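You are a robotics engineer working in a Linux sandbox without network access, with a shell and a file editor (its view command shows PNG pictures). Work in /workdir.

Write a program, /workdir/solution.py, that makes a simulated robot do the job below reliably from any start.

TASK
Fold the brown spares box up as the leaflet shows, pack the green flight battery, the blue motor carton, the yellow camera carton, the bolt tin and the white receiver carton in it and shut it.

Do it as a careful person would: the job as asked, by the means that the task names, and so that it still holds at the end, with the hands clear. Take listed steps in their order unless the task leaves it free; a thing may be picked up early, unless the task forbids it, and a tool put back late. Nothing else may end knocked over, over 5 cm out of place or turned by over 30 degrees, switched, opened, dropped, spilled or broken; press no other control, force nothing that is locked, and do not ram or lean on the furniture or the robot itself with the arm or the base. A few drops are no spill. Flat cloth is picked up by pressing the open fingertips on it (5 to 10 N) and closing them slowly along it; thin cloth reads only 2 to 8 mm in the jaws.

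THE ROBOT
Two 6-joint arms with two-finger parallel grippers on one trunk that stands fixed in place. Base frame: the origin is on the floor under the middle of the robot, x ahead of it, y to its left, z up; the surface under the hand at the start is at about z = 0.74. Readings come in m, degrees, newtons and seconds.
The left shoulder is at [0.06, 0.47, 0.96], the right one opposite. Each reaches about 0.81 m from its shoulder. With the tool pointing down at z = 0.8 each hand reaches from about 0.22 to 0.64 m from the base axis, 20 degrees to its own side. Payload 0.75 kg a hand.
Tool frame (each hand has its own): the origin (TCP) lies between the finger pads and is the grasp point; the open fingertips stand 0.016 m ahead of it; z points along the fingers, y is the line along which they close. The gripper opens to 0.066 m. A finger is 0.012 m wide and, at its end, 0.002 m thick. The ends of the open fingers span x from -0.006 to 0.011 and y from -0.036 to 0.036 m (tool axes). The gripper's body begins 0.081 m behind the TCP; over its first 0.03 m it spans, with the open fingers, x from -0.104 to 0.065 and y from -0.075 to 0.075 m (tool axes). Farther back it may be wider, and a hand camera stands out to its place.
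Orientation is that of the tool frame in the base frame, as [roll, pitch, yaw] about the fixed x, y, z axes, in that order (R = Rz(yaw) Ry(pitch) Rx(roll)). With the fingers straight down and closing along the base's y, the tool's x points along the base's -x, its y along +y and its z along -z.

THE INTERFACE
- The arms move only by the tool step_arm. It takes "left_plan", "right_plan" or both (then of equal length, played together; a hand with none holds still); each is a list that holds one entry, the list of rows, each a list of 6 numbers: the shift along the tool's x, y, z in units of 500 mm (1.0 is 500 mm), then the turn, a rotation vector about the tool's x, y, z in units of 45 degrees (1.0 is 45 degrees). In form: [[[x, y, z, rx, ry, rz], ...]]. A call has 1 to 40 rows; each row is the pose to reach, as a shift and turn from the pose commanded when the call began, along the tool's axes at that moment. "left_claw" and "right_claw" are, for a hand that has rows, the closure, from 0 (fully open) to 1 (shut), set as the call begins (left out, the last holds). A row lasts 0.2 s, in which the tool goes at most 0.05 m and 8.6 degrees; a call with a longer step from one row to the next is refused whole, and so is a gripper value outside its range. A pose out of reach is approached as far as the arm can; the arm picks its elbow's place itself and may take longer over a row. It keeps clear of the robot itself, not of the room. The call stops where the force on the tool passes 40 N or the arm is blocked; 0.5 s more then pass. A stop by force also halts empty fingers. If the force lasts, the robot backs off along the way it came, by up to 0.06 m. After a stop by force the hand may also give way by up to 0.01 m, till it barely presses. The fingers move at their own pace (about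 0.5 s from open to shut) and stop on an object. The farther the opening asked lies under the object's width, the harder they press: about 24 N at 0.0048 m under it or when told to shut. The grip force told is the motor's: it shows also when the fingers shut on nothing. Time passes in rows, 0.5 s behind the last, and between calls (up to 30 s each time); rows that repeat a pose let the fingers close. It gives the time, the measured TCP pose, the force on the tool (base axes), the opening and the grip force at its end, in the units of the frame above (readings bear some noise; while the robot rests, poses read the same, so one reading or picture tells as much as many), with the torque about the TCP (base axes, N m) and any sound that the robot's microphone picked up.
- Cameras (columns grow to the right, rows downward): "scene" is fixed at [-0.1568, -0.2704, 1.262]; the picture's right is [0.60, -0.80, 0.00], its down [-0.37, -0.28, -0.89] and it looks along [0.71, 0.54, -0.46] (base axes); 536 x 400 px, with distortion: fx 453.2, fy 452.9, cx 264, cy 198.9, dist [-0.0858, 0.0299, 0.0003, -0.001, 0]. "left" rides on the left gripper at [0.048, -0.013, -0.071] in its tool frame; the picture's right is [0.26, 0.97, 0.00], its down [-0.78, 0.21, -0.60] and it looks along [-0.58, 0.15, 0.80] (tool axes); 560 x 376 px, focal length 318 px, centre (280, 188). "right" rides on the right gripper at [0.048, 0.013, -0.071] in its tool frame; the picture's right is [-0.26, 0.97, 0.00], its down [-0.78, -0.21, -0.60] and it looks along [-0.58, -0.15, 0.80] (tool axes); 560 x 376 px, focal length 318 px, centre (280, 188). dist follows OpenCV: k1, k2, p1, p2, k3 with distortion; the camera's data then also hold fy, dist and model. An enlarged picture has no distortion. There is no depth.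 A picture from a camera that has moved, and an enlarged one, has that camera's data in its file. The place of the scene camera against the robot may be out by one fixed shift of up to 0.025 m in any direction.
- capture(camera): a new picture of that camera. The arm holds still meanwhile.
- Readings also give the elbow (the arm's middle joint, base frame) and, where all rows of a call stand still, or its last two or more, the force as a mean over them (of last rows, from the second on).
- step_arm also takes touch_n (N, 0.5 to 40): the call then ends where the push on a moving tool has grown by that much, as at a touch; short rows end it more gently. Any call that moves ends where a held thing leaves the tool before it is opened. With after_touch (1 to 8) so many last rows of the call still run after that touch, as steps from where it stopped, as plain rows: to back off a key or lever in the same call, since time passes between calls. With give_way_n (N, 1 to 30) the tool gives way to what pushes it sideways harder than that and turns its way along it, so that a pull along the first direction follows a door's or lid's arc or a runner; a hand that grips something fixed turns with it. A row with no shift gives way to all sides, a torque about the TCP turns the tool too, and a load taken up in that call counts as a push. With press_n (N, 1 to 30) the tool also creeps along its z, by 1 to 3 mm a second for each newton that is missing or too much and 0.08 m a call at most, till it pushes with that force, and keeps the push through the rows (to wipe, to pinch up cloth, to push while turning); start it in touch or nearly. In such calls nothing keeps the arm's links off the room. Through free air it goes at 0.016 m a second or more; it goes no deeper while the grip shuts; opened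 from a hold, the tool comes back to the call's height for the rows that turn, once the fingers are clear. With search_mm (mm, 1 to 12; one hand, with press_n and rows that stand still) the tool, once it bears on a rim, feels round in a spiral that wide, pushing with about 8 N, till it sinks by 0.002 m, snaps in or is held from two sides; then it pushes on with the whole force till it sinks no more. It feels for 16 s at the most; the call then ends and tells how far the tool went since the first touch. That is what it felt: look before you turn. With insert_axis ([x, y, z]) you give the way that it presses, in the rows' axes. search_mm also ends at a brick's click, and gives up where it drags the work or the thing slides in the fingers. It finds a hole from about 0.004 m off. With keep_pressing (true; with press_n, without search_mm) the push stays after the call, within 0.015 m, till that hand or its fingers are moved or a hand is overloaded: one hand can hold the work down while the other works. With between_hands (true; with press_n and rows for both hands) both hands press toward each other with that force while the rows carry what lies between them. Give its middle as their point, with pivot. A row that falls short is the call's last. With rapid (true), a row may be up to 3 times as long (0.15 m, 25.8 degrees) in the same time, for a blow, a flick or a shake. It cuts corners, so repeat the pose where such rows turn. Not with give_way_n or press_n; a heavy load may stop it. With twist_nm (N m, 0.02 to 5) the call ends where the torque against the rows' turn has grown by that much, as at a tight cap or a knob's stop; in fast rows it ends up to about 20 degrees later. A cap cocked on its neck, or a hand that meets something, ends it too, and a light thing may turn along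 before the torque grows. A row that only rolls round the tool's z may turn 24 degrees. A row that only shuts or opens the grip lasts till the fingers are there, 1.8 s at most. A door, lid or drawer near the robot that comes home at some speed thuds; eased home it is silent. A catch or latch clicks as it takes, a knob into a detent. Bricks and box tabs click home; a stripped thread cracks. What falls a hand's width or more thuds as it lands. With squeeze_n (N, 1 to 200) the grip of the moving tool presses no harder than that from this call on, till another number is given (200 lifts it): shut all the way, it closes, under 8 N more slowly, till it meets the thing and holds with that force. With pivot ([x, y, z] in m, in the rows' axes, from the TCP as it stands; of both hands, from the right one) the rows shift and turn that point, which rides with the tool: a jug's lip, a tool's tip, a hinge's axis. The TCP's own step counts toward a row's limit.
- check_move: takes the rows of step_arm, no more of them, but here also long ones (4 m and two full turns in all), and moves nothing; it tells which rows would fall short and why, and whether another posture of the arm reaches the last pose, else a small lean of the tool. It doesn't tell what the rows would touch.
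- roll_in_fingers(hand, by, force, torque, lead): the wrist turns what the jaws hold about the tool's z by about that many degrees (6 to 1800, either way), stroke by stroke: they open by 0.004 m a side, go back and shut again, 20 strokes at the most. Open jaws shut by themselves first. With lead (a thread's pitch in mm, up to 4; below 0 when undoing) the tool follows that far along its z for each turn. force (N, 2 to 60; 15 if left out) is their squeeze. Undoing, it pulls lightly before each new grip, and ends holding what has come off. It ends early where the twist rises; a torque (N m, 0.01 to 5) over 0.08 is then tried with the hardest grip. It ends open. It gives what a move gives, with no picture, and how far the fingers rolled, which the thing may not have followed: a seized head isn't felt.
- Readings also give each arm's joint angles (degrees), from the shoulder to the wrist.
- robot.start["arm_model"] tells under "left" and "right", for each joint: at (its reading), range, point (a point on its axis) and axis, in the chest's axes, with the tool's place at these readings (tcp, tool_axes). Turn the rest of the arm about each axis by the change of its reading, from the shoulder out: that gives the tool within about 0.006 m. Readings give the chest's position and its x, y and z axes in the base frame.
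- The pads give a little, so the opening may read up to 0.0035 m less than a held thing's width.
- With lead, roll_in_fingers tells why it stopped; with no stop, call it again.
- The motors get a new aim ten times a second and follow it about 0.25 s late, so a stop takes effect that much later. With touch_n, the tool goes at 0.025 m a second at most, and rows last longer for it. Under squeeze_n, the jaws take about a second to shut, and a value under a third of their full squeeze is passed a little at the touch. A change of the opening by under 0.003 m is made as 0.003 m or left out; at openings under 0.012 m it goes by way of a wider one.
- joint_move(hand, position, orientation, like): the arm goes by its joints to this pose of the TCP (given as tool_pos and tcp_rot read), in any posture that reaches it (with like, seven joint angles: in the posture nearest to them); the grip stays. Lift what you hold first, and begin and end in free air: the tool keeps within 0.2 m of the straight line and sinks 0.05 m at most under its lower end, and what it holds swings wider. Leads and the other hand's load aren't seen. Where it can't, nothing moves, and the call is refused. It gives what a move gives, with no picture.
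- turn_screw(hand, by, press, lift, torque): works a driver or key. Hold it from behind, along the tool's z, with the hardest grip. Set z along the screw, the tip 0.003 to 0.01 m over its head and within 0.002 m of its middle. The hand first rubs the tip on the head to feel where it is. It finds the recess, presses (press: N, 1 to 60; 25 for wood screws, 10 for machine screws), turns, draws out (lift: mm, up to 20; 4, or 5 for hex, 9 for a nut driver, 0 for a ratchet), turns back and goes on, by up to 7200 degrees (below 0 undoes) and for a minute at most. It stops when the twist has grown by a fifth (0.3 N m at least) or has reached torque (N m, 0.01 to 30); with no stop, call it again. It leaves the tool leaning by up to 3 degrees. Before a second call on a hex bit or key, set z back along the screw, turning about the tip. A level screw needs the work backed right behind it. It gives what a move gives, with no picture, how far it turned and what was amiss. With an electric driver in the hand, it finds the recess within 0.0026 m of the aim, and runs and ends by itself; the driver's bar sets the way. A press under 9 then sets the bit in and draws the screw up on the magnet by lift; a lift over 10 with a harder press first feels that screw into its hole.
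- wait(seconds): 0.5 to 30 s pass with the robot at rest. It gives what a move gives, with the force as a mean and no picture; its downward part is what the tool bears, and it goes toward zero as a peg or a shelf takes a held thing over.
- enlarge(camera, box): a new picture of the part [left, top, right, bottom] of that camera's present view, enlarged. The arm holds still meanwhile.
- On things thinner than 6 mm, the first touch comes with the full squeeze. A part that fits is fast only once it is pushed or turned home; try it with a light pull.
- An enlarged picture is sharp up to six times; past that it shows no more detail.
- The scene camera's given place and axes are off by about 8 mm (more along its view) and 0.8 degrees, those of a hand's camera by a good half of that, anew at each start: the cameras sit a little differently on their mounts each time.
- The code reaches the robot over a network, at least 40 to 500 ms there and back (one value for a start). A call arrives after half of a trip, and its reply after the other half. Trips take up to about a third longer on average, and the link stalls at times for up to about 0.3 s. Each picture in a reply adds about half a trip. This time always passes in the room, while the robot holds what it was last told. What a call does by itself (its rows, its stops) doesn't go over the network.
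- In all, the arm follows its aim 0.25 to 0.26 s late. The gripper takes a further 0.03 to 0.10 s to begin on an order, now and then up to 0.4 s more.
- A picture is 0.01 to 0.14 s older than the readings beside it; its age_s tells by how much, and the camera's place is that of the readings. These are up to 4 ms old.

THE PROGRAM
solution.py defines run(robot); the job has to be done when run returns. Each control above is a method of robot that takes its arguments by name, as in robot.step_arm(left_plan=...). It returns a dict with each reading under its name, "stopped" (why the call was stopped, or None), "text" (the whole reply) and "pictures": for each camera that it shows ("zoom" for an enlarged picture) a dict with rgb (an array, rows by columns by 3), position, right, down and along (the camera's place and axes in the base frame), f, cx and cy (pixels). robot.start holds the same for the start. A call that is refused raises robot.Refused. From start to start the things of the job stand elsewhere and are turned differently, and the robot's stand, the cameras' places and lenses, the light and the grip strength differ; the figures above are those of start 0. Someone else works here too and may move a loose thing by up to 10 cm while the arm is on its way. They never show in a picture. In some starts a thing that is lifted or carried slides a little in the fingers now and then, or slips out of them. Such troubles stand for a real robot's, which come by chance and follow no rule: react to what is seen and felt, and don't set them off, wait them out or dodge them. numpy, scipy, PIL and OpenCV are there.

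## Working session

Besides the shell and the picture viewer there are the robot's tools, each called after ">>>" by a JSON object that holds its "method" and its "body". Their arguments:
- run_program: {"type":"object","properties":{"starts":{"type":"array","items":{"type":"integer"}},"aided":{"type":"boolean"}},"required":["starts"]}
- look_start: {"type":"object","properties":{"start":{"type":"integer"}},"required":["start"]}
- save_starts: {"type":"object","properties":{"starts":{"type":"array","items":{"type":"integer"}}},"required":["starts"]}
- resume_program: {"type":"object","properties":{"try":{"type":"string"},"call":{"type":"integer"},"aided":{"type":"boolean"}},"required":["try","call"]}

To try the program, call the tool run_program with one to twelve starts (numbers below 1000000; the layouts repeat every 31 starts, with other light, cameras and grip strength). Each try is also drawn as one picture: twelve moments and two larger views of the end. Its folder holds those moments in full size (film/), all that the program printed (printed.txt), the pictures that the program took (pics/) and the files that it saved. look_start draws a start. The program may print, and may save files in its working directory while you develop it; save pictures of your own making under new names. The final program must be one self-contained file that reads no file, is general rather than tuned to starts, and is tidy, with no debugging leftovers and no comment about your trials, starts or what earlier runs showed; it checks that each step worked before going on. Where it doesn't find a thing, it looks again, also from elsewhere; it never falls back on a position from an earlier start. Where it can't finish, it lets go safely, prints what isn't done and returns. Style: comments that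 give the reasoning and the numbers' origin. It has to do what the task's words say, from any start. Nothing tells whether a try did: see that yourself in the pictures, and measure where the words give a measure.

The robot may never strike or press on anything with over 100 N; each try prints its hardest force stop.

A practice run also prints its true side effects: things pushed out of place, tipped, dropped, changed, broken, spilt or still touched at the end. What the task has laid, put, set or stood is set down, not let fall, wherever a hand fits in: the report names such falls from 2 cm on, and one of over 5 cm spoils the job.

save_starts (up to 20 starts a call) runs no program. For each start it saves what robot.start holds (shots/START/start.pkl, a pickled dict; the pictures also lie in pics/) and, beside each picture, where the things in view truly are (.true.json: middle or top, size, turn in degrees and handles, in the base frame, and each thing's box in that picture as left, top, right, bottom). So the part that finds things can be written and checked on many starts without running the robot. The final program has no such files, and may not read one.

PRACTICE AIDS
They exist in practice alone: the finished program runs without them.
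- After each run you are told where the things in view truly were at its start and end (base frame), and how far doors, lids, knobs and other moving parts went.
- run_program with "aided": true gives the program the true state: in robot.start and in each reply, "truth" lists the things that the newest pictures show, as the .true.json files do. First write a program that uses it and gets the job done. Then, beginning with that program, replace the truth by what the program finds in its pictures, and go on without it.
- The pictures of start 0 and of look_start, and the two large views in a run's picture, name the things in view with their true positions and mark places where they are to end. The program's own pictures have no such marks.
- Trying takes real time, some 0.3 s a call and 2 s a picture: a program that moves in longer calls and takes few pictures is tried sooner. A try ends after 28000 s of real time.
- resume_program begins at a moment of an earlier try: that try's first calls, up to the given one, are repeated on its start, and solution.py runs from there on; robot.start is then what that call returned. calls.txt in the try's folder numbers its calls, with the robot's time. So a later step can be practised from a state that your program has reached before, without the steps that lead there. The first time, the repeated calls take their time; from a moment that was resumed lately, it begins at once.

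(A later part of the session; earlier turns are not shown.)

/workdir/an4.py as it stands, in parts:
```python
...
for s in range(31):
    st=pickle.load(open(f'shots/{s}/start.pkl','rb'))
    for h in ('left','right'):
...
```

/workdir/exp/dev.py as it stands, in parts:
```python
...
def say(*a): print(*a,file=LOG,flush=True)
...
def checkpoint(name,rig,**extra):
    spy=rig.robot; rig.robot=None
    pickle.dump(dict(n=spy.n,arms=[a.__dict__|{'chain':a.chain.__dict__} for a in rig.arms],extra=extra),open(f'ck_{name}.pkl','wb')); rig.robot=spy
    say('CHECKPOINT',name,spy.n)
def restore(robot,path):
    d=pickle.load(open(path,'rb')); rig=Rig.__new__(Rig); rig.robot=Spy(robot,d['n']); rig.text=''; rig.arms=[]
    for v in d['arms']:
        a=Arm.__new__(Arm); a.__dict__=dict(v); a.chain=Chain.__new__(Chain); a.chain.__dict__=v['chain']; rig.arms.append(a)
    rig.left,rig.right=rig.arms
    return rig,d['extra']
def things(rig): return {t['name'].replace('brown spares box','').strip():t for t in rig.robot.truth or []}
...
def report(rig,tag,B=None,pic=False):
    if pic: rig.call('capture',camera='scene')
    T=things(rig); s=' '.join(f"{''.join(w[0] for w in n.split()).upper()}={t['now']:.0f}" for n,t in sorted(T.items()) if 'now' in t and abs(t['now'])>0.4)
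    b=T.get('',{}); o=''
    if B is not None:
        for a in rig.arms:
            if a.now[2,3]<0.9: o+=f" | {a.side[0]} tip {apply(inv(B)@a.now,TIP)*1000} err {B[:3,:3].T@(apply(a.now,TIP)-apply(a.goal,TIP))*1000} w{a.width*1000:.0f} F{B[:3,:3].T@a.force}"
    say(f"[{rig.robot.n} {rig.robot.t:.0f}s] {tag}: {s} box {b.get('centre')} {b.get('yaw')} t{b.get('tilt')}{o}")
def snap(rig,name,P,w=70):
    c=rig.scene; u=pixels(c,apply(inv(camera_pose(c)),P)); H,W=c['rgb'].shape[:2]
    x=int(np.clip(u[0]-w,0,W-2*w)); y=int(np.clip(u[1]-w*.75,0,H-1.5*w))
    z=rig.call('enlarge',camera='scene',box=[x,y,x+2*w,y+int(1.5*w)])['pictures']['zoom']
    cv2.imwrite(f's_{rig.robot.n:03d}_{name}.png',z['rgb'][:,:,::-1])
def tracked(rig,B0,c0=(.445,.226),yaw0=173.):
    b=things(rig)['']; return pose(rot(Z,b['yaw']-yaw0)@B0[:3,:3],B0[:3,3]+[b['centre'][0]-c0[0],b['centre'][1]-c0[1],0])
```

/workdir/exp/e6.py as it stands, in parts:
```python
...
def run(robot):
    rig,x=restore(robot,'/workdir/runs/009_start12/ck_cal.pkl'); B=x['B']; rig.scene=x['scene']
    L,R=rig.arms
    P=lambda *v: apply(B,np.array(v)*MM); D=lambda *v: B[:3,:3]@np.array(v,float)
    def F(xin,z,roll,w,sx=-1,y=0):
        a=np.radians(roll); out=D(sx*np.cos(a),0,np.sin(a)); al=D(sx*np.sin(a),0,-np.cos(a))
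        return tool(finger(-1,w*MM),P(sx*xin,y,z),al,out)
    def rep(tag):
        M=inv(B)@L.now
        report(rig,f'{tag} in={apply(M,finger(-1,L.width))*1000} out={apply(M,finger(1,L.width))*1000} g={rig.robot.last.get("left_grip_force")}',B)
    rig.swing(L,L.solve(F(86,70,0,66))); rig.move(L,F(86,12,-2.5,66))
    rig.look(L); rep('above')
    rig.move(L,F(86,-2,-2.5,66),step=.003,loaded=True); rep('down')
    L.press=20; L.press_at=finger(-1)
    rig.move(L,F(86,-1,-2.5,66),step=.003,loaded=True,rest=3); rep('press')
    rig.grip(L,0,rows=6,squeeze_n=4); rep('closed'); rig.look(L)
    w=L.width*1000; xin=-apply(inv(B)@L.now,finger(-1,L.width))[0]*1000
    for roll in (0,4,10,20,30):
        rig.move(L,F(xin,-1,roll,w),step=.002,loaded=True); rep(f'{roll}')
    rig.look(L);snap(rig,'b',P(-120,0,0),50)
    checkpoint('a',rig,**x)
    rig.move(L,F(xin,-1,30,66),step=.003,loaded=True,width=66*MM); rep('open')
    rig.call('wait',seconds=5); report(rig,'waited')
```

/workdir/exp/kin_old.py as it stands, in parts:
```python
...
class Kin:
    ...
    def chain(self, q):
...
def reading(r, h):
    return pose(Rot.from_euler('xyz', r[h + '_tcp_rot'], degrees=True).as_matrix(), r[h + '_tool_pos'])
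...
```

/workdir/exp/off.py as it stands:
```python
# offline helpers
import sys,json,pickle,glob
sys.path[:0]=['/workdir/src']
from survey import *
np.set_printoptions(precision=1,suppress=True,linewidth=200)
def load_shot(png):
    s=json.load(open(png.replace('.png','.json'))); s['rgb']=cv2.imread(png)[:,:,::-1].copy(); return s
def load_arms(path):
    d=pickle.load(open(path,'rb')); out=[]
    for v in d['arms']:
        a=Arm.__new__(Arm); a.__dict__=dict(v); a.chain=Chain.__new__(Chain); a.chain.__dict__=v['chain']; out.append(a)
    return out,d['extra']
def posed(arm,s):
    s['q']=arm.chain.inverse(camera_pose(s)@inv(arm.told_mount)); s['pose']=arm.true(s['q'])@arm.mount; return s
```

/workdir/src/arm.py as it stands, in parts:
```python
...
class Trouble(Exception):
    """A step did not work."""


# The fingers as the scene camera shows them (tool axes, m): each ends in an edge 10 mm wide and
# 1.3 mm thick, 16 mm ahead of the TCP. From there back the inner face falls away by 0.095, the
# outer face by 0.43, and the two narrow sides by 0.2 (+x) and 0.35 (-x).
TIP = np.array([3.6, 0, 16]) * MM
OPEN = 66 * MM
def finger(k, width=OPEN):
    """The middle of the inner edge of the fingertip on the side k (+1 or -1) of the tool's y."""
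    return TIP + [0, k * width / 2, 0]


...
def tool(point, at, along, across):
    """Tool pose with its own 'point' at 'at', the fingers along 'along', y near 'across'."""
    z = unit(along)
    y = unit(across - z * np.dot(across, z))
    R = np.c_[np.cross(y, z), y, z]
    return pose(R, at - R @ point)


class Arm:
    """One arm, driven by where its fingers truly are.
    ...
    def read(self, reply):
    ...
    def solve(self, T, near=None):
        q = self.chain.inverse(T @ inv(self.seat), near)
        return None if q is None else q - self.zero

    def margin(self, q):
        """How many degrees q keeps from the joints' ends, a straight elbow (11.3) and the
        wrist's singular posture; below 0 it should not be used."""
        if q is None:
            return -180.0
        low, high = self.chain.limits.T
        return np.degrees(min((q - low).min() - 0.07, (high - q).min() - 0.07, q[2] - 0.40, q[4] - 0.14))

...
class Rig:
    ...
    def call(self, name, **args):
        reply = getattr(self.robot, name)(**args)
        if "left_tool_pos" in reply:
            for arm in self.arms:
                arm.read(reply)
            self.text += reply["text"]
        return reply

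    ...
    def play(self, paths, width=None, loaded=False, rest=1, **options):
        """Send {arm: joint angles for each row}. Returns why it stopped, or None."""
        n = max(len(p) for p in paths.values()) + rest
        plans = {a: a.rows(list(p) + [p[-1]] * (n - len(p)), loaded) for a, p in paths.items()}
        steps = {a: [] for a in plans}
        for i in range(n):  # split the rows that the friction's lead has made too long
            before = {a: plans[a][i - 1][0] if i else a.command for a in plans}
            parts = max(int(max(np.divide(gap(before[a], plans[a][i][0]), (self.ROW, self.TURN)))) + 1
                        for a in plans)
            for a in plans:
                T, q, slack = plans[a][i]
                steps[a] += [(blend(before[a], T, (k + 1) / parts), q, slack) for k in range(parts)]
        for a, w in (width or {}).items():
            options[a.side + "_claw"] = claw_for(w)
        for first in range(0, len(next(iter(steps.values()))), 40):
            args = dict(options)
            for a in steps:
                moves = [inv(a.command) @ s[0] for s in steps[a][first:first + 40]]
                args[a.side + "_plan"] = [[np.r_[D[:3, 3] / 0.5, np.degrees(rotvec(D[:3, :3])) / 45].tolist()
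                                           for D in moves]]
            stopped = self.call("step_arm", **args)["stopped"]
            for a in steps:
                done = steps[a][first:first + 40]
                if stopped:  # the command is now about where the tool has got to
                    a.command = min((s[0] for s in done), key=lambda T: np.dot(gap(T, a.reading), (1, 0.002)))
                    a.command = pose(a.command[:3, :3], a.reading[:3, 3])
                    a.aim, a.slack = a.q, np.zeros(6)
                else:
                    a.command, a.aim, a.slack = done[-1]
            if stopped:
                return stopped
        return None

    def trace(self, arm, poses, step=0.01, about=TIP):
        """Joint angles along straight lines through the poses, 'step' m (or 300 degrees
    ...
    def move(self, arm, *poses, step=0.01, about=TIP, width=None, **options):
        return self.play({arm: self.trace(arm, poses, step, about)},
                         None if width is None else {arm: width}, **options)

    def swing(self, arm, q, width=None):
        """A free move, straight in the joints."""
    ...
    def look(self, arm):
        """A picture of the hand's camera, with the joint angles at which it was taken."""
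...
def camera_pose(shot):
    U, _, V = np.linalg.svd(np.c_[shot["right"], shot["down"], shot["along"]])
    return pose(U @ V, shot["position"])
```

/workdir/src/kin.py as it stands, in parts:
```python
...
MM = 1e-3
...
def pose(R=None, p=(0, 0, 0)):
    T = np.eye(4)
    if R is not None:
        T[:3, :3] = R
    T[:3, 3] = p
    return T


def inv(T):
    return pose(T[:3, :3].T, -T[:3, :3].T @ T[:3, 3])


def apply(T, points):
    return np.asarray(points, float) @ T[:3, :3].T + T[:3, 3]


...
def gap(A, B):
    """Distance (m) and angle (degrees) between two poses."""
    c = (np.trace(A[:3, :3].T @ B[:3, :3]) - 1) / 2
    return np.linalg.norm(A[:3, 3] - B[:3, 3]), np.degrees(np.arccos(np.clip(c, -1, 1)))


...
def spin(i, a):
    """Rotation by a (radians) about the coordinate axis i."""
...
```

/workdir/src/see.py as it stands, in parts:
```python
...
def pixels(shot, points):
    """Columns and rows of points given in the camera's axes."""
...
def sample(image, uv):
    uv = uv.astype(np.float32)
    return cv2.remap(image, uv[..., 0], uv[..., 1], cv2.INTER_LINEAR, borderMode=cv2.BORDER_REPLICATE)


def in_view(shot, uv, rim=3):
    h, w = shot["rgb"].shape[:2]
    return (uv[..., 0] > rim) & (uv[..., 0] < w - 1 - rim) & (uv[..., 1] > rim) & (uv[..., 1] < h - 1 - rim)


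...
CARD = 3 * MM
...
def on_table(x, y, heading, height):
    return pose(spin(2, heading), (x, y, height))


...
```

View /workdir/m0.png

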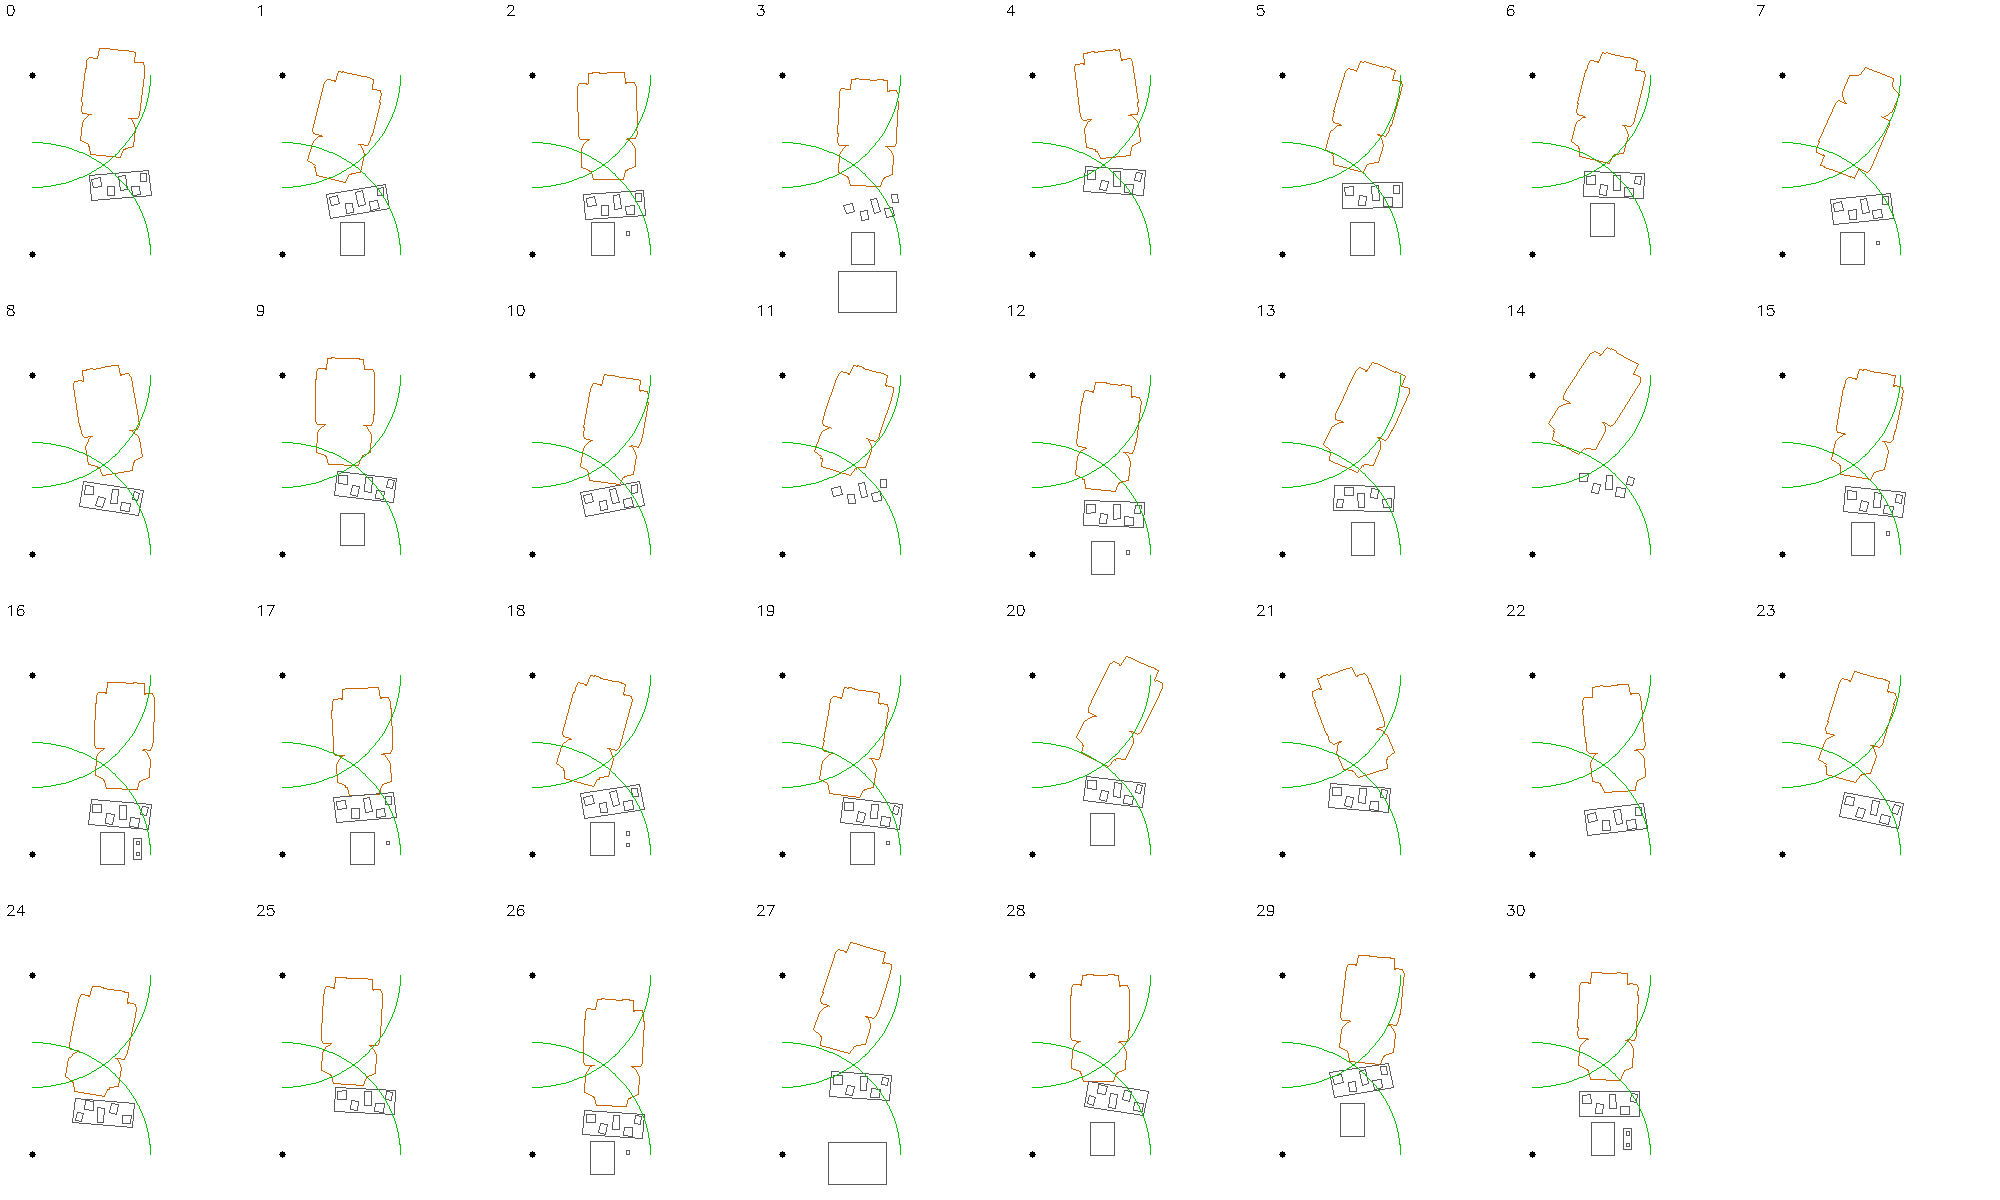

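```bash
cd /workdir && cat > /tmp/a.py <<'EOF'
import sys; sys.path[:0]=['/workdir/exp']
from off import *
out=[]
for s in (0,4,9,13,14,20,24,26,27,29):
    st=pickle.load(open(f'shots/{s}/start.pkl','rb')); c=st['pictures']['scene']
    xs,ys=np.meshgrid(np.arange(0.05,0.9,.0025),np.arange(.85,-.45,-.0025))
    P=np.stack([xs,ys,np.full_like(xs,.74)],-1)
    uv=pixels(c,apply(inv(camera_pose(c)),P)); im=sample(np.ascontiguousarray(c['rgb'][:,:,::-1]),uv); im[~in_view(c,uv,0)]=0
    for x in np.arange(.1,.9,.1): im[::4,int((x-.05)/.0025)]=(0,255,0)
    for y in np.arange(-.4,.85,.2): im[int((.85-y)/.0025),::4]=(0,255,0)
    cv2.putText(im,f"{s} {np.round(c['position'],2)}",(5,15),0,.45,(0,255,255)); out.append(im)
cv2.imwrite('m0.png',np.vstack([np.hstack(out[:5]),np.hstack(out[5:])]))
EOF
python3 /tmp/a.py
```

```text
(no output)
```

View /workdir/m0.png

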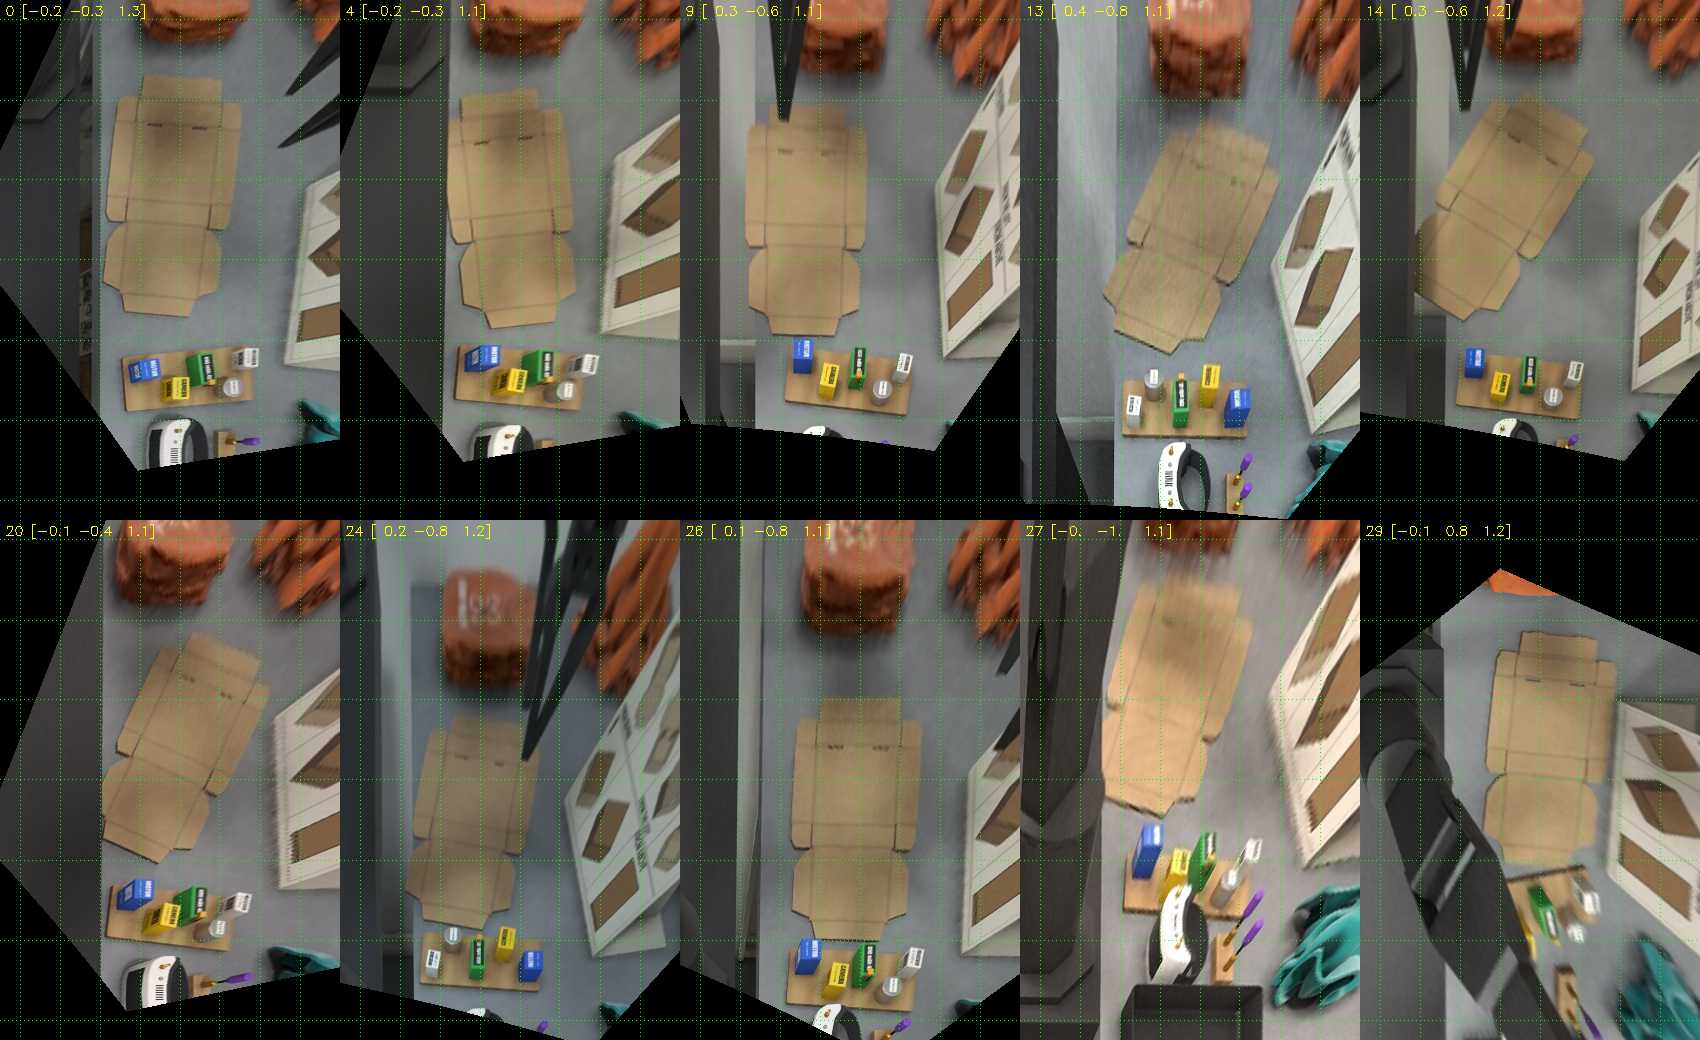

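```bash
cd /workdir
cat > src/box.py <<'EOF'
from see import *
# ---------------------------------------------------------------- the box

def mirrored(half):
    return list(half) + [(-x, y) for x, y in half[::-1]]


def panel_table():
    """name: (parent, a point of the crease, the way the flat panel leaves it, outline), in mm on
    the flat blank, from a rectified picture of it. The origin is the middle of the floor, on the
    table; y runs toward the lid."""
    table = {
        "floor": (None, (0, 0), (0, 1), mirrored([(96.5, -91.5), (96.5, 91.5)])),
        "front wall": ("floor", (0, -91.5), (0, -1), mirrored([(98.3, -142.6), (98.3, -91.5)])),
        "wall top": ("front wall", (0, -142.6), (0, -1), mirrored([(94.3, -148.9), (94.3, -142.6)])),
        "inner wall": ("wall top", (0, -148.9), (0, -1),
                       mirrored([(36, -200), (38, -203), (69, -203), (71, -200), (90.8, -200), (94, -148.9)])),
        "back wall": ("floor", (0, 91.5), (0, 1), mirrored([(96.5, 91.5), (96.5, 142.5)])),
        "lid": ("back wall", (0, 142.5), (0, 1), mirrored([(92.7, 142.5), (92.7, 315.5)])),
        "lid flap": ("lid", (0, 315.5), (0, 1), mirrored([(87, 315.5), (76, 359.6)])),
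    }
    ear = [(100.3, 88), (146, 88), (146, 128), (136.5, 148), (100.3, 148)]
    wing = [(92, 149.6), (101, 151.3), (109.5, 157), (118, 167.5), (127, 182), (135, 197.5), (135, 293), (92, 309.6)]
    for name, s in (("right", 1), ("left", -1)):
        def placed(outline, t=1):
            return [(s * x, t * y) for x, y in outline][::s * t]
        table[name + " side"] = ("floor", (s * 96.5, 0), (s, 0), placed([(96.5, -89.2), (148, -89.2), (148, 89.2), (96.5, 89.2)]))
        table[name + " front ear"] = (name + " side", (s * 123, -88), (0, -1), placed(ear, -1))
        table[name + " back ear"] = (name + " side", (s * 123, 88), (0, 1), placed(ear))
        table[name + " lid wing"] = ("lid", (s * 92, 245), (s, 0), placed(wing))
    return table


class Panel:
    def __init__(self, parent, point, outward, outline):
        self.parent, self.outline = parent, np.array(outline) * MM
        x = np.r_[outward, 0.0]
        # The crease's frame: x leaves it along the flat panel, z is up. Card bends at its middle.
        self.crease = pose(np.c_[x, np.cross(Z, x), Z], np.r_[np.array(point) * MM, CARD / 2])
        self.length = ((np.array(outline) - point) @ outward).max()

    def folded(self, angle):
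        return self.crease @ pose(spin(1, -np.radians(angle))) @ inv(self.crease)


PANELS = {name: Panel(*row) for name, row in panel_table().items()}


class Box:
    """Where the box is and how far each crease is bent."""

    def __init__(self, place, angles=None):
        self.place = place
        self.angle = dict.fromkeys(PANELS, 0.0) | (angles or {})

    def frame(self, name):
        """Takes points of the flat blank to where they are on this panel."""
        panel = PANELS[name]
        return self.place if panel.parent is None else self.frame(panel.parent) @ panel.folded(self.angle[name])

    def crease(self, name):
        return self.frame(PANELS[name].parent) @ PANELS[name].crease
EOF
cat > src/fold.py <<'EOF'
from box import *
# ---------------------------------------------------------------- folding

class Stance:
    """A hand that works across a crease: the jaws close at right angles to it.

    Places are in mm from the crease: x outward, z up. 'roll' tips the hand's top inward, about
    the crease. Free choices, made for the arm's sake: which finger is the outer one ('flip'),
    the place along the crease, and a lean about the line along which the jaws close."""

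    INNER, MIDDLE, OUTER = -1, 0, 1

    def __init__(self, arm, frame, flip, lean, along=0):
        self.arm, self.frame, self.flip, self.lean, self.along = arm, frame, flip, lean, along

    def tip(self, which, width):
        """The lowest point of that fingertip; its edge is 10 mm wide."""
        return finger(which * self.flip, width * MM) + X * 5 * MM * np.clip(-self.lean / 5, -1, 1)

    def at(self, which, x, z, roll, width):
        R = self.frame[:3, :3] @ spin(1, -np.radians(roll))
        R = tool(np.zeros(3), np.zeros(3), -R[:, 2], self.flip * R[:, 0])[:3, :3] @ spin(1, np.radians(self.lean))
        return pose(R, apply(self.frame, np.array([x, self.along, z]) * MM) - R @ self.tip(which, width))

    def where(self, which):
        """x and z of a fingertip, as the readings have it."""
        return apply(inv(self.frame) @ self.arm.now, self.tip(which, self.arm.width / MM))[::2] / MM

    def ease(self, keys):
        return ease(self.arm, [self.at(*key) for key in keys]) - abs(self.lean) / 5


def ease(arm, poses):
    """The least margin of the joints over the poses; more than 20 degrees is of no use."""
    q, least = None, 20.0
    for T in poses:
        q = arm.solve(T, q)
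        if q is None:
            return -180.0
        least = min(least, arm.margin(q))
    return least


def best_stance(arms, frame, keys, places=(0,), leans=(0, 10, -10, 20, -20, 30, -30, 40, -40)):
    options = [Stance(arm, frame, flip, lean, along) for arm in arms for flip in (1, -1)
               for lean in leans for along in places]
    scores = [s.ease(keys) - abs(s.along) / 20 for s in options]
    return options[int(np.argmax(scores))], max(scores)


def polar(r, angle, out=0.0):
    """The point r mm up a panel that stands at this angle, 'out' mm off its outer side."""
    a = np.radians(angle)
    return r * np.cos(a) + out * np.sin(a), r * np.sin(a) - out * np.cos(a)


def crease_keys(length):
    """The extreme poses of raise_panel and flatten."""
    r = length - 18
    return [(-1, -12, 60, 0, 66), (-1, -12, -8, -3, 66), (-1, -12, -8, 40, 55), (0, *polar(r, 62), -20, 0),
            (0, *polar(r, 135), 48, 0), (1, -r, -6, -5, 26), (1, 0, 80, 0, 26)]
EOF
cat > /tmp/a.py <<'EOF'
import sys; sys.path[:0]=['/workdir/exp']
from off import *
from fold import *
st=pickle.load(open('shots/12/start.pkl','rb')); L,R=Arm('left',st),Arm('right',st)
print(np.degrees(L.chain.limits).T)
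for name in ('right side','left side','inner wall','right lid wing','left lid wing','lid flap'):
    print(name)
    for x in (.38,.41,.44,.47,.50):
        row=''
        for y in (.14,.2,.26,.32,.38,.44,.5,.55):
            b=Box(on_table(x,y,np.pi,.74)); s,e=best_stance([L],b.crease(name),crease_keys(min(PANELS[name].length,52)),(0,-30,30),(0,15,-15,30,-30))
            row+=f' {max(e,-99):4.0f}({s.lean:3d})'
        print(' ',x,row)
EOF
time python3 /tmp/a.py
```

```text
[[-175. -104.    2. -175. -105. -175.]
 [ 175.   70.  178.  175.  126.  175.]]
right side
  0.38    12(  0)   17(  0)   16(  0)   17( 15)   17( 15)   14( 30)   14( 30)   16( 15)
  0.41     8(  0)   14(  0)   14(  0)   15( 15)   17( 15)   14( 30)   14( 30)   17( 15)
  0.44     3(  0)    9(  0)   13(  0)   13( 30)   14( 15)   13( 15)   13( 15)   14( 15)
  0.47    -1( 15)    4(  0)    9(  0)   10( 30)   10( 30)   12( 15)   12( 15)   10( 15)
  0.5    -2( 30)    1( 30)    4( 30)    7(  0)    6( 30)    7( 15)    7( 15)    5( 30)
left side
  0.38     0(  0)    0(  0)    7( 15)   11( 15)    8( 30)   13( 30)   13( 30)   12( 30)
  0.41   -36(-15)  -38(-15)   -1( 15)    4( 15)    3( 30)    8( 30)    8( 30)    7( 30)
  0.44   -39(-30)  -34( 15)  -37(-15)   -3( 15)    1( 30)    2( 30)    2( 30)    1( 30)
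  0.47   -99(  0)  -45(-30)  -45(-30)  -36(-15)   -8( 30)   -8( 30)   -8( 30)   -8( 30)
  0.5   -99(  0)  -99(  0)  -99(  0)  -99(  0)  -99(  0)  -99(  0)  -99(  0)  -99(  0)
inner wall
  0.38    18(  0)   20(  0)   20(  0)   20(  0)   20(  0)   20(  0)   20(  0)   20(  0)
  0.41    15(  0)   20(  0)   20(  0)   20(  0)   20(  0)   20(  0)   20(  0)   20(  0)
  0.44    12(  0)   18(  0)   20(  0)   20(  0)   20(  0)   20(  0)   20(  0)   20(  0)
  0.47    10(-15)   15(  0)   18(  0)   20(  0)   20(  0)   20(  0)   20(  0)   19(  0)
  0.5     8(-15)   12(-15)   17(  0)   18(  0)   20(  0)   20(  0)   20(  0)   17(  0)
right lid wing
  0.38   -16(-30)   -7(-30)    0(-15)    6(-15)   11(  0)   15(  0)   15(  0)   17( 15)
  0.41   -99(  0)   -9(-30)   -6(-15)    3(-15)    7(  0)   13(  0)   13(  0)   14( 30)
  0.44   -99(  0)  -14( 30)  -10(-30)   -2(-15)    2(-15)    8(  0)   12(  0)   13( 30)
  0.47   -99(  0)  -99(  0)  -11( 30)   -8( 30)   -2(-15)    4( 30)    8(  0)    9( 30)
  0.5   -99(  0)  -99(  0)  -21( 30)   -9( 30)   -3( 30)    0( 30)    3( 30)    5(  0)
left lid wing
  0.38   -99(  0)  -99(  0)  -35(-30)  -38( 15)    1(  0)    1(  0)    7( 15)   11( 15)
  0.41   -99(  0)  -99(  0)  -99(  0)  -37(-30)  -36(-15)  -13( 15)    0( 15)    5( 15)
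  0.44   -99(  0)  -99(  0)  -99(  0)  -99(  0)  -39(-30)  -34(-15)  -14( 15)   -3( 15)
  0.47   -99(  0)  -99(  0)  -99(  0)  -99(  0)  -99(  0)  -41(-30)  -36(-15)  -35(  0)
  0.5   -99(  0)  -99(  0)  -99(  0)  -99(  0)  -99(  0)  -99(  0)  -99(  0)  -99(  0)
lid flap
  0.38   -99(  0)  -99(  0)  -99(  0)  -36(-15)    2(  0)   15(  0)   20(  0)   20(  0)
  0.41   -99(  0)  -99(  0)  -99(  0)  -38(-30)    0(  0)   13(  0)   20(  0)   20(  0)
  0.44   -99(  0)  -99(  0)  -99(  0)  -40(-30)  -11(  0)    9(  0)   18(  0)   20(  0)
  0.47   -99(  0)  -99(  0)  -99(  0)  -99(  0)  -39(-30)    4(  0)   14(  0)   18(  0)
  0.5   -99(  0)  -99(  0)  -99(  0)  -99(  0)  -37( 30)   -4(  0)   10(  0)   16(  0)
real	0m10.286s
user	0m10.210s
sys	0m0.136s
```

```bash
cd /workdir && cat > /tmp/a.py <<'EOF'
import sys; sys.path[:0]=['/workdir/exp']
from off import *
from fold import *
st=pickle.load(open('shots/12/start.pkl','rb')); L,R=Arm('left',st),Arm('right',st)
def keys(length):
    r = length - 18
    return [(-1, -12, 30, 0, 66), (-1, -12, -8, -3, 66), (-1, -12, -8, 40, 55),
            (0, *polar(r, 135), 48, 0), (1, -r, -6, 5, 26), (1, 0, 70, 5, 26)]
for yaw in (180,160):
  for name in ('left side','right lid wing','left lid wing','lid flap'):
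    print(name,yaw)
    for x in (.35,.38,.41,.44,.47):
        row=''
        for y in (.14,.2,.26,.32,.38,.44,.5):
            b=Box(on_table(x,y,np.radians(yaw),.74)); s,e=best_stance([L,R],b.crease(name),keys(min(PANELS[name].length,52)),(0,-35,35),(0,15,-15,30,-30,40,-40))
            row+=f' {max(e,-99):4.0f}({s.arm.side[0]}{s.lean:3d})'
        print(' ',x,row)
EOF
time python3 /tmp/a.py
```

```text
left side 180
  0.35    16(l  0)   20(l  0)   17(l  0)   17(l 15)   17(l 15)   15(l 15)   15(l 15)
  0.38    11(l  0)   15(l  0)   15(l  0)   17(l 15)   17(l 15)   15(l 15)   15(l 15)
  0.41     5(l  0)   12(l  0)   13(l  0)   13(l 30)   16(l 15)   15(l 15)   15(l 15)
  0.44    -1(l 40)    6(l  0)   10(l  0)    9(l 30)   11(l 15)   13(l 15)   13(l 15)
  0.47    -7(l 40)   -1(l 30)    5(l  0)    4(l  0)    5(l 15)    8(l 15)    8(l 15)
right lid wing 180
  0.35    12(r  0)    8(r-15)    6(l 15)   10(l  0)   15(l  0)   19(l  0)   16(l 15)
  0.38    10(r 40)    7(r 40)    5(l 40)    9(l 40)   12(l  0)   16(l  0)   16(l  0)
  0.41     7(r 40)    4(r 40)    2(l 40)    6(l 40)    9(l 40)   13(l  0)   17(l  0)
  0.44     4(r 30)    0(r 40)   -2(l 40)    2(l 40)    6(l 30)    9(l 30)   13(l  0)
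  0.47     0(r 40)   -4(r 40)   -7(l 40)   -1(l 40)    2(l 30)    5(l 30)    8(l  0)
left lid wing 180
  0.35    12(r  0)    5(r-15)    4(l-15)    9(l  0)   16(l  0)   20(l  0)   17(l  0)
  0.38     7(r  0)   -2(r-15)   -2(l-15)    3(l  0)   11(l  0)   16(l  0)   16(l  0)
  0.41     2(r 40)  -32(l 30)  -14(l-15)   -0(l 40)    6(l  0)   12(l  0)   14(l  0)
  0.44    -3(r 40)   -8(r 40)  -33(l-30)   -5(l 40)   -1(l 40)    6(l  0)   11(l  0)
  0.47    -9(r 40)  -16(r 40)  -25(l 40)  -12(l 40)   -6(l 40)   -0(l 30)    5(l  0)
lid flap 180
  0.35     8(r 30)   -1(r 40)   -7(l 30)    6(l  0)   16(l  0)   20(l  0)   20(l  0)
  0.38     6(r 30)   -3(r 40)  -10(l 30)    2(l  0)   14(l  0)   20(l  0)   20(l  0)
  0.41     4(r 30)   -4(r 40)  -14(l 30)   -0(l 40)   11(l  0)   18(l  0)   20(l  0)
  0.44     3(r 40)   -6(r 40)  -18(l 40)   -2(l 40)    7(l  0)   16(l  0)   20(l  0)
  0.47     1(r 40)   -9(r 40)  -99(l  0)   -5(l 40)    1(l  0)   12(l  0)   18(l  0)
left side 160
  0.35     9(l  0)   11(l 30)   17(l 15)   17(l 15)   15(l 15)   17(l 15)   17(l 15)
  0.38     4(l  0)    7(l  0)   13(l 15)   15(l 15)   15(l 15)   17(l 15)   17(l 15)
  0.41    -4(l  0)    2(l  0)    8(l 15)   13(l 15)   15(l 15)   17(l 15)   17(l 15)
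  0.44   -16(l 30)   -2(l  0)    3(l 15)    9(l 15)   12(l 15)   13(l 15)   14(l 30)
  0.47   -99(l  0)  -99(l  0)   -3(l 15)    3(l 15)    6(l 15)    7(l 15)   10(l  0)
right lid wing 160
  0.35    20(r  0)   17(r-15)   13(r-15)   16(l  0)   17(l  0)   17(l 15)   16(l 15)
  0.38    18(r  0)   15(r-15)   11(r-15)   13(l  0)   17(l  0)   17(l 15)   17(l 15)
  0.41    18(r  0)   14(r-15)    8(r-15)   10(l 30)   16(l  0)   15(l 15)   17(l 15)
  0.44    15(r  0)   12(r-15)    5(r-15)    6(l 30)   13(l  0)   14(l  0)   17(l-15)
  0.47    12(r-15)    9(r-15)    3(r-30)    3(l 30)    9(l  0)   15(l  0)   15(l-15)
left lid wing 160
  0.35    20(r  0)   18(r  0)   15(r-15)   15(l  0)   17(l  0)   17(l 15)   17(l 15)
  0.38    20(r  0)   18(r  0)   14(r-15)   12(l  0)   15(l  0)   17(l 15)   17(l 15)
  0.41    18(r  0)   15(r-15)   11(r-15)    7(l  0)   13(l  0)   15(l 15)   17(l 15)
  0.44    17(r  0)   14(r-15)    7(r-15)    3(r-30)   10(l  0)   12(l 30)   17(l 15)
  0.47    15(r-15)   10(r-15)    3(r-30)   -1(r-30)    5(l  0)    7(l 30)   13(l 15)
lid flap 160
  0.35     8(r  0)   -2(l 40)   10(l  0)   18(l  0)   20(l  0)   20(l  0)   18(l  0)
  0.38     5(r  0)   -2(l 40)    8(l  0)   18(l  0)   20(l  0)   20(l  0)   19(l  0)
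  0.41     1(r  0)  -14(r 40)    6(l  0)   17(l  0)   20(l  0)   20(l  0)   20(l  0)
  0.44    -2(r 30)  -10(l-15)    4(l-15)   15(l  0)   20(l  0)   20(l  0)   20(l  0)
  0.47    -5(r 40)  -24(r 40)    5(l-15)   12(l-15)   18(l  0)   20(l  0)   20(l  0)
real	0m24.201s
user	0m24.335s
sys	0m0.064s
```

```bash
cd /workdir && python3 - <<'EOF'
s=open('src/arm.py').read()
s=s.replace('''            for a in steps:
                done = steps[a][first:first + 40]
                if stopped:  # the command is now about where the tool has got to
                    a.command = min((s[0] for s in done), key=lambda T: np.dot(gap(T, a.reading), (1, 0.002)))
                    a.command = pose(a.command[:3, :3], a.reading[:3, 3])
                    a.aim, a.slack = a.q, np.zeros(6)
                else:
                    a.command, a.aim, a.slack = done[-1]
            if stopped:
                return stopped
        return None
''','''            if stopped:  # both hands' commands are now their measured poses
                for a in self.arms:
                    a.command, a.aim, a.slack, a.press = a.reading, a.q, np.zeros(6), 0.0
                raise Stopped(stopped)
            for a in steps:
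                a.command, a.aim, a.slack = steps[a][first:first + 40][-1]
''')
s=s.replace('''"""Send {arm: joint angles for each row}. Returns why it stopped, or None."""''','''"""Send {arm: joint angles for each row}."""''')
s=s.replace('''    """A step did not work."""
''','''    """A step did not work."""


class Stopped(Trouble):
    """The robot ended a move by itself."""
''')
open('src/arm.py','w').write(s)
EOF
cat >> src/fold.py <<'EOF'


PRESS = 18      # N on the fingertip that holds the blank down; it then takes a pull of 8 N
OVER = 135      # degrees to which a gripped panel is turned: the jaws' rail then clears the table


def raise_panel(rig, st, length):
    """Stand a flat panel up with one hand. Returns where the crease is now (x and z).

    No finger gets under flat card. So one fingertip presses on the blank beside the crease, the
    other squeezes the panel's cut edge, and the hand rolls and takes the edge along by friction.
    The crease keeps about half of each bend; after two such strokes the panel is steep enough to
    slide up the finger, and the third ends with it between the jaws."""
    arm, inner = st.arm, st.INNER
    back = min(62 - length, 14)  # the outer tip lands 4 mm off the edge
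    level = -2.5                 # the roll that has it at the table while the inner is on the card
    rig.move(arm, st.at(inner, -back, 14, level, 66), width=OPEN)
    miss = st.where(inner)[0] + back
    rig.move(arm, st.at(inner, -back - 0.7 * miss, 0, level, 66), step=0.003, loaded=True, rest=0)
    arm.press, arm.press_at = PRESS, st.tip(inner, 66)
    rig.play({arm: [arm.aim] * 2}, loaded=True)
    (x, z), moved = st.where(inner), -back
    note(rig, st, "landed")
    for stroke, rest in enumerate((0, 25, 40)):
        span = back + length * (np.cos(np.radians(rest)) - 0.19 * np.sin(np.radians(rest)))
        rig.play({arm: rig.trace(arm, [st.at(inner, x, z, level, span)], 0.0008) + [arm.solve(st.at(inner, x, z, level, span), arm.aim)] * 3},
                 {arm: 0}, loaded=True, squeeze_n=6)
        width = arm.width / MM
        note(rig, st, f"pinched {span:.0f}")
        arm.press_at = st.tip(inner, width)
        last = stroke == 2
        rig.move(arm, st.at(inner, x, z, 20, width / 2 if last else width),
                 st.at(inner, x, z, 35 if last else 42, 3 if last else width - 3), step=0.003 if last else 0.008,
                 about=arm.press_at, loaded=True)
        note(rig, st, "rolled")
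        if not last:
            wide = min(back + length + 4, 66)
            arm.press_at = st.tip(inner, wide)
            rig.move(arm, st.at(inner, x, z, level, wide), step=0.012, about=arm.press_at, width=wide * MM, loaded=True)
            note(rig, st, "back")
    x, z = st.where(inner)
    return x + 3, z - 1.5


def flatten(rig, st, length):
    """Fold a panel that is between the jaws right over and press it flat, so that it springs
    back to upright. It is gripped 18 mm below its edge and turned; from there on the outer
    fingertip alone pushes it down, and friction with the table holds the blank."""
    arm, r = st.arm, length - 18
    arm.press = 0
    rig.move(arm, st.at(st.MIDDLE, 6, r / 2, 15, 0), st.at(st.MIDDLE, 10, r - 2, -3, 0), width=36 * MM, loaded=True)
    note(rig, st, "around")
    rig.move(arm, st.at(st.MIDDLE, 3, r, 0, 0), step=0.002, width=0, squeeze_n=200, loaded=True)
    note(rig, st, "gripped")
    rig.move(arm, *[st.at(st.MIDDLE, *polar(r, a), a - 84, 0) for a in np.linspace(95, OVER, 4)], step=0.008, loaded=True)
    note(rig, st, "over")
    spot = polar(r, OVER, 1.5)
    for width in (9, 18, 28):
        rig.move(arm, st.at(st.OUTER, *spot, OVER - 84, width), width=width * MM, loaded=True, rest=0)
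    note(rig, st, "opened")
    tip = st.tip(st.OUTER, 28)
    rig.move(arm, st.at(st.OUTER, *polar(r, OVER + 10, 1.5), 0, 28), step=0.012, about=tip, loaded=True)
    note(rig, st, "unrolled")
    rig.move(arm, *[st.at(st.OUTER, *polar(r, a, 1.5), -5, 28) for a in (160, 175)], step=0.005, about=tip, loaded=True, rest=0)
    arm.press, arm.press_at = PRESS, tip
    rig.play({arm: [arm.aim] * 2}, loaded=True)
    note(rig, st, "flat")
    arm.press = 0
    rig.move(arm, *[st.at(st.OUTER, *polar(r, a, 1.5), -5, 28) for a in (160, 145)], step=0.006, about=tip, loaded=True, rest=0)
    note(rig, st, "easing")


def note(*a):
    pass
EOF
echo "src/box.py src/fold.py" > parts.txt
cat >> exp/dev.py <<'EOF'
from fold import *
def note(rig,st,tag):
    a=st.arm
    report(rig,f'{tag} in={st.where(-1)} out={st.where(1)} w={a.width*1000:.1f} g={rig.robot.last.get(a.side+"_grip_force")} F={np.linalg.norm(a.force):.0f}')
def report(rig,tag,B=None,pic=False):
    if pic: rig.call('capture',camera='scene')
    T=things(rig); s=' '.join(f"{''.join(w[0] for w in n.split()).upper()}={t['now']:.0f}" for n,t in sorted(T.items()) if 'now' in t and abs(t['now'])>1.5)
    b=T.get('',{}); c=b.get('centre',[0,0,0])
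    say(f"[{rig.robot.n} {rig.robot.t:.0f}s] {tag}: {s} box {c[0]*1000:.0f},{c[1]*1000:.0f},{c[2]*1000-740:.0f} {b.get('yaw')}"+(f" t{b.get('tilt')}" if b.get('tilt') else ''))
EOF
cat > exp/e10.py <<'EOF'
from dev import *
def run(robot):
    rig,x=restore(robot,'/workdir/runs/009_start12/ck_cal.pkl'); B0=x['B']; rig.scene=x['scene']
    L,R=rig.arms; box=Box(B0)
    for name in ('right side','left side'):
        st,e=best_stance([L],box.crease(name),crease_keys(51.5),leans=(0,10,-10)); say(name,st.flip,st.lean,e)
        rig.swing(L,L.solve(st.at(-1,-10,90,0,66)),width=OPEN); rig.look(L)
        try:
            x0,z0=raise_panel(rig,st,51.5); say(x0,z0); st.frame=st.frame@pose(p=np.array([x0,0,z0])*MM)
            checkpoint(name[0]+'up',rig,**x)
            flatten(rig,st,51.5); snap(rig,'a',st.frame[:3,3],50)
            rig.move(L,st.at(1,-35,40,-5,28),st.at(1,-30,70,0,28),loaded=True); rig.move(L,st.at(1,-30,100,0,28),width=OPEN); note(rig,st,'left it')
        except Stopped as e: say('stopped'); break
        report(rig,'done',pic=True); box.place=tracked(rig,B0)
        checkpoint(name[0],rig,**x)
    rig.call('wait',seconds=20); report(rig,'later')
EOF
./b exp/e10.py
```

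```text
(no output)
```

>>> {"method": "resume_program", "body": {"try": "runs/009_start12", "call": 32, "aided": true}}

```text
start 12: the program ran to its end; ended at 147 s after 14 calls; force stops 1, the hardest at 40 N; side effects: spares box is still touched; picture: runs/018_start12/film.png
truly, at the start (base frame, m): brown spares box middle [0.445, 0.226, 0.741], turned 173.0 degrees; green flight battery middle [0.484, -0.247, 0.76], turned -89.0 degrees; brown spares box inside top [0.445, 0.225, 0.743], turned 173.0 degrees; blue motor carton middle [0.355, -0.23, 0.759], turned -88.0 degrees; yellow camera carton middle [0.419, -0.283, 0.759], turned -97.0 degrees; bolt tin middle [0.544, -0.296, 0.756], turned -92.0 degrees; white receiver carton middle [0.591, -0.234, 0.756], turned -98.0 degrees; picking board middle [0.47, -0.259, 0.743], turned -92.0 degrees; brown spares box right lid wing middle [0.306, 0.009, 0.741], turned to 0.0 degrees (shut 90.0, open 0.0); brown spares box right back ear middle [0.31, 0.125, 0.741], turned to 0.0 degrees (shut 90.0, open 0.0); brown spares box lid flap middle [0.405, -0.108, 0.741], turned to 0.0 degrees (shut 90.0, open 0.0); brown spares box lid middle [0.418, -0.001, 0.741], turned to 0.0 degrees (shut 90.0, open 0.0); brown spares box back wall middle [0.431, 0.11, 0.741], turned to -0.0 degrees (shut 90.0, open 0.0); brown spares box right side middle [0.324, 0.241, 0.741], turned to 0.0 degrees (shut 90.0, open 0.0); video goggles middle [0.415, -0.49, 0.766], turned -90.0 degrees; purple antenna middle [0.539, -0.46, 0.773], turned -90.0 degrees
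truly, at the end (base frame, m): brown spares box middle [0.474, 0.218, 0.741], turned 174.0 degrees; green flight battery middle [0.484, -0.247, 0.76], turned -89.0 degrees; brown spares box inside top [0.474, 0.216, 0.743], turned 174.0 degrees; blue motor carton middle [0.355, -0.23, 0.759], turned -88.0 degrees; yellow camera carton middle [0.419, -0.283, 0.759], turned -97.0 degrees; bolt tin middle [0.544, -0.296, 0.756], turned -92.0 degrees; white receiver carton middle [0.591, -0.234, 0.756], turned -98.0 degrees; brown spares box right side middle [0.354, 0.231, 0.748], turned to 14.8 degrees (shut 90.0, open 0.0); brown spares box right front ear middle [0.366, 0.348, 0.748], turned to 0.3 degrees (shut 90.0, open 0.0); brown spares box right back ear middle [0.341, 0.115, 0.748], turned to 0.5 degrees (shut 90.0, open 0.0); brown spares box front wall middle [0.487, 0.334, 0.742], turned to 0.2 degrees (shut 90.0, open 0.0); brown spares box back wall middle [0.461, 0.101, 0.742], turned to 0.0 degrees (shut 90.0, open 0.0); brown spares box wall top middle [0.49, 0.363, 0.742], turned to -0.0 degrees (shut 90.0, open 0.0); brown spares box inner wall middle [0.493, 0.391, 0.742], turned to -0.0 degrees (shut 90.0, open 0.0); brown spares box left side middle [0.596, 0.205, 0.742], turned to 0.3 degrees (shut 90.0, open 0.0); brown spares box right lid wing middle [0.338, -0.001, 0.742], turned to 0.2 degrees (shut 90.0, open 0.0)
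truly, parts that move: brown spares box right lid wing turns from 90 (shut) to 0 (open) degrees: 0 at the start, 0 to 0.2 on the way, 0.2 at the end; brown spares box right back ear turns from 90 (shut) to 0 (open) degrees: 0 at the start, 0 to 0.6 on the way, 0.5 at the end; brown spares box lid flap turns from 90 (shut) to 0 (open) degrees: 0 at the start, 0 to 0 on the way, 0 at the end; brown spares box lid turns from 90 (shut) to 0 (open) degrees: 0 at the start, 0 to 0 on the way, 0 at the end; brown spares box back wall turns from 90 (shut) to 0 (open) degrees: -0 at the start, -0 to 0.1 on the way, 0 at the end; brown spares box right side turns from 90 (shut) to 0 (open) degrees: 0 at the start, 0 to 14.8 on the way, 14.8 at the end; brown spares box inner wall turns from 90 (shut) to 0 (open) degrees: -0 at the start, -0 to -0 on the way, -0 at the end; brown spares box wall top turns from 90 (shut) to 0 (open) degrees: -0 at the start, -0 to -0 on the way, -0 at the end
```

```bash
cd /workdir && ./l 2 500
```

```text
runs/018_start12
right side -1 0 9.85255140702612
[37 99s] landed in=[-9. -0.1] out=[56.7 -2.4] w=65.7 g=0.0 F=18: box 445,227,1 173.0
[38 101s] pinched 62 in=[-5.3 -0.2] out=[55. -2.4] w=60.3 g=12.6 F=16: box 442,227,1 173.0
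[39 104s] rolled in=[0.2 2.2] out=[19.4 18.5] w=25.2 g=0.1 F=13: box 440,228,1 174.0
[40 107s] back in=[-6.9 -0.1] out=[57.9 -2.6] w=64.8 g=0.0 F=21: box 445,227,1 173.0
[41 110s] pinched 53 in=[-3.4 -0.3] out=[54.8 -2. ] w=58.2 g=4.4 F=19: box 442,228,1 173.0
[42 113s] rolled in=[-1.6 0.4] out=[20.5 19.3] w=29.1 g=0.1 F=12: RS=4 box 444,227,1 174.0
[43 116s] back in=[-7.5 -0.5] out=[57.5 -2.9] w=65.1 g=0.1 F=21: RS=5 box 450,226,1 173.0
[44 120s] pinched 44 in=[-3.7 -0.3] out=[50. -1.5] w=53.7 g=4.3 F=24: RS=6 box 446,228,1 173.0
 STOP 45 stopped in row 27 (left hand): the force on the tool passed its limit at 40 N (the readings are from after the stop); the commanded pose is now the me
stopped
[46 147s] later: RS=15 box 474,218,1 174.0
```

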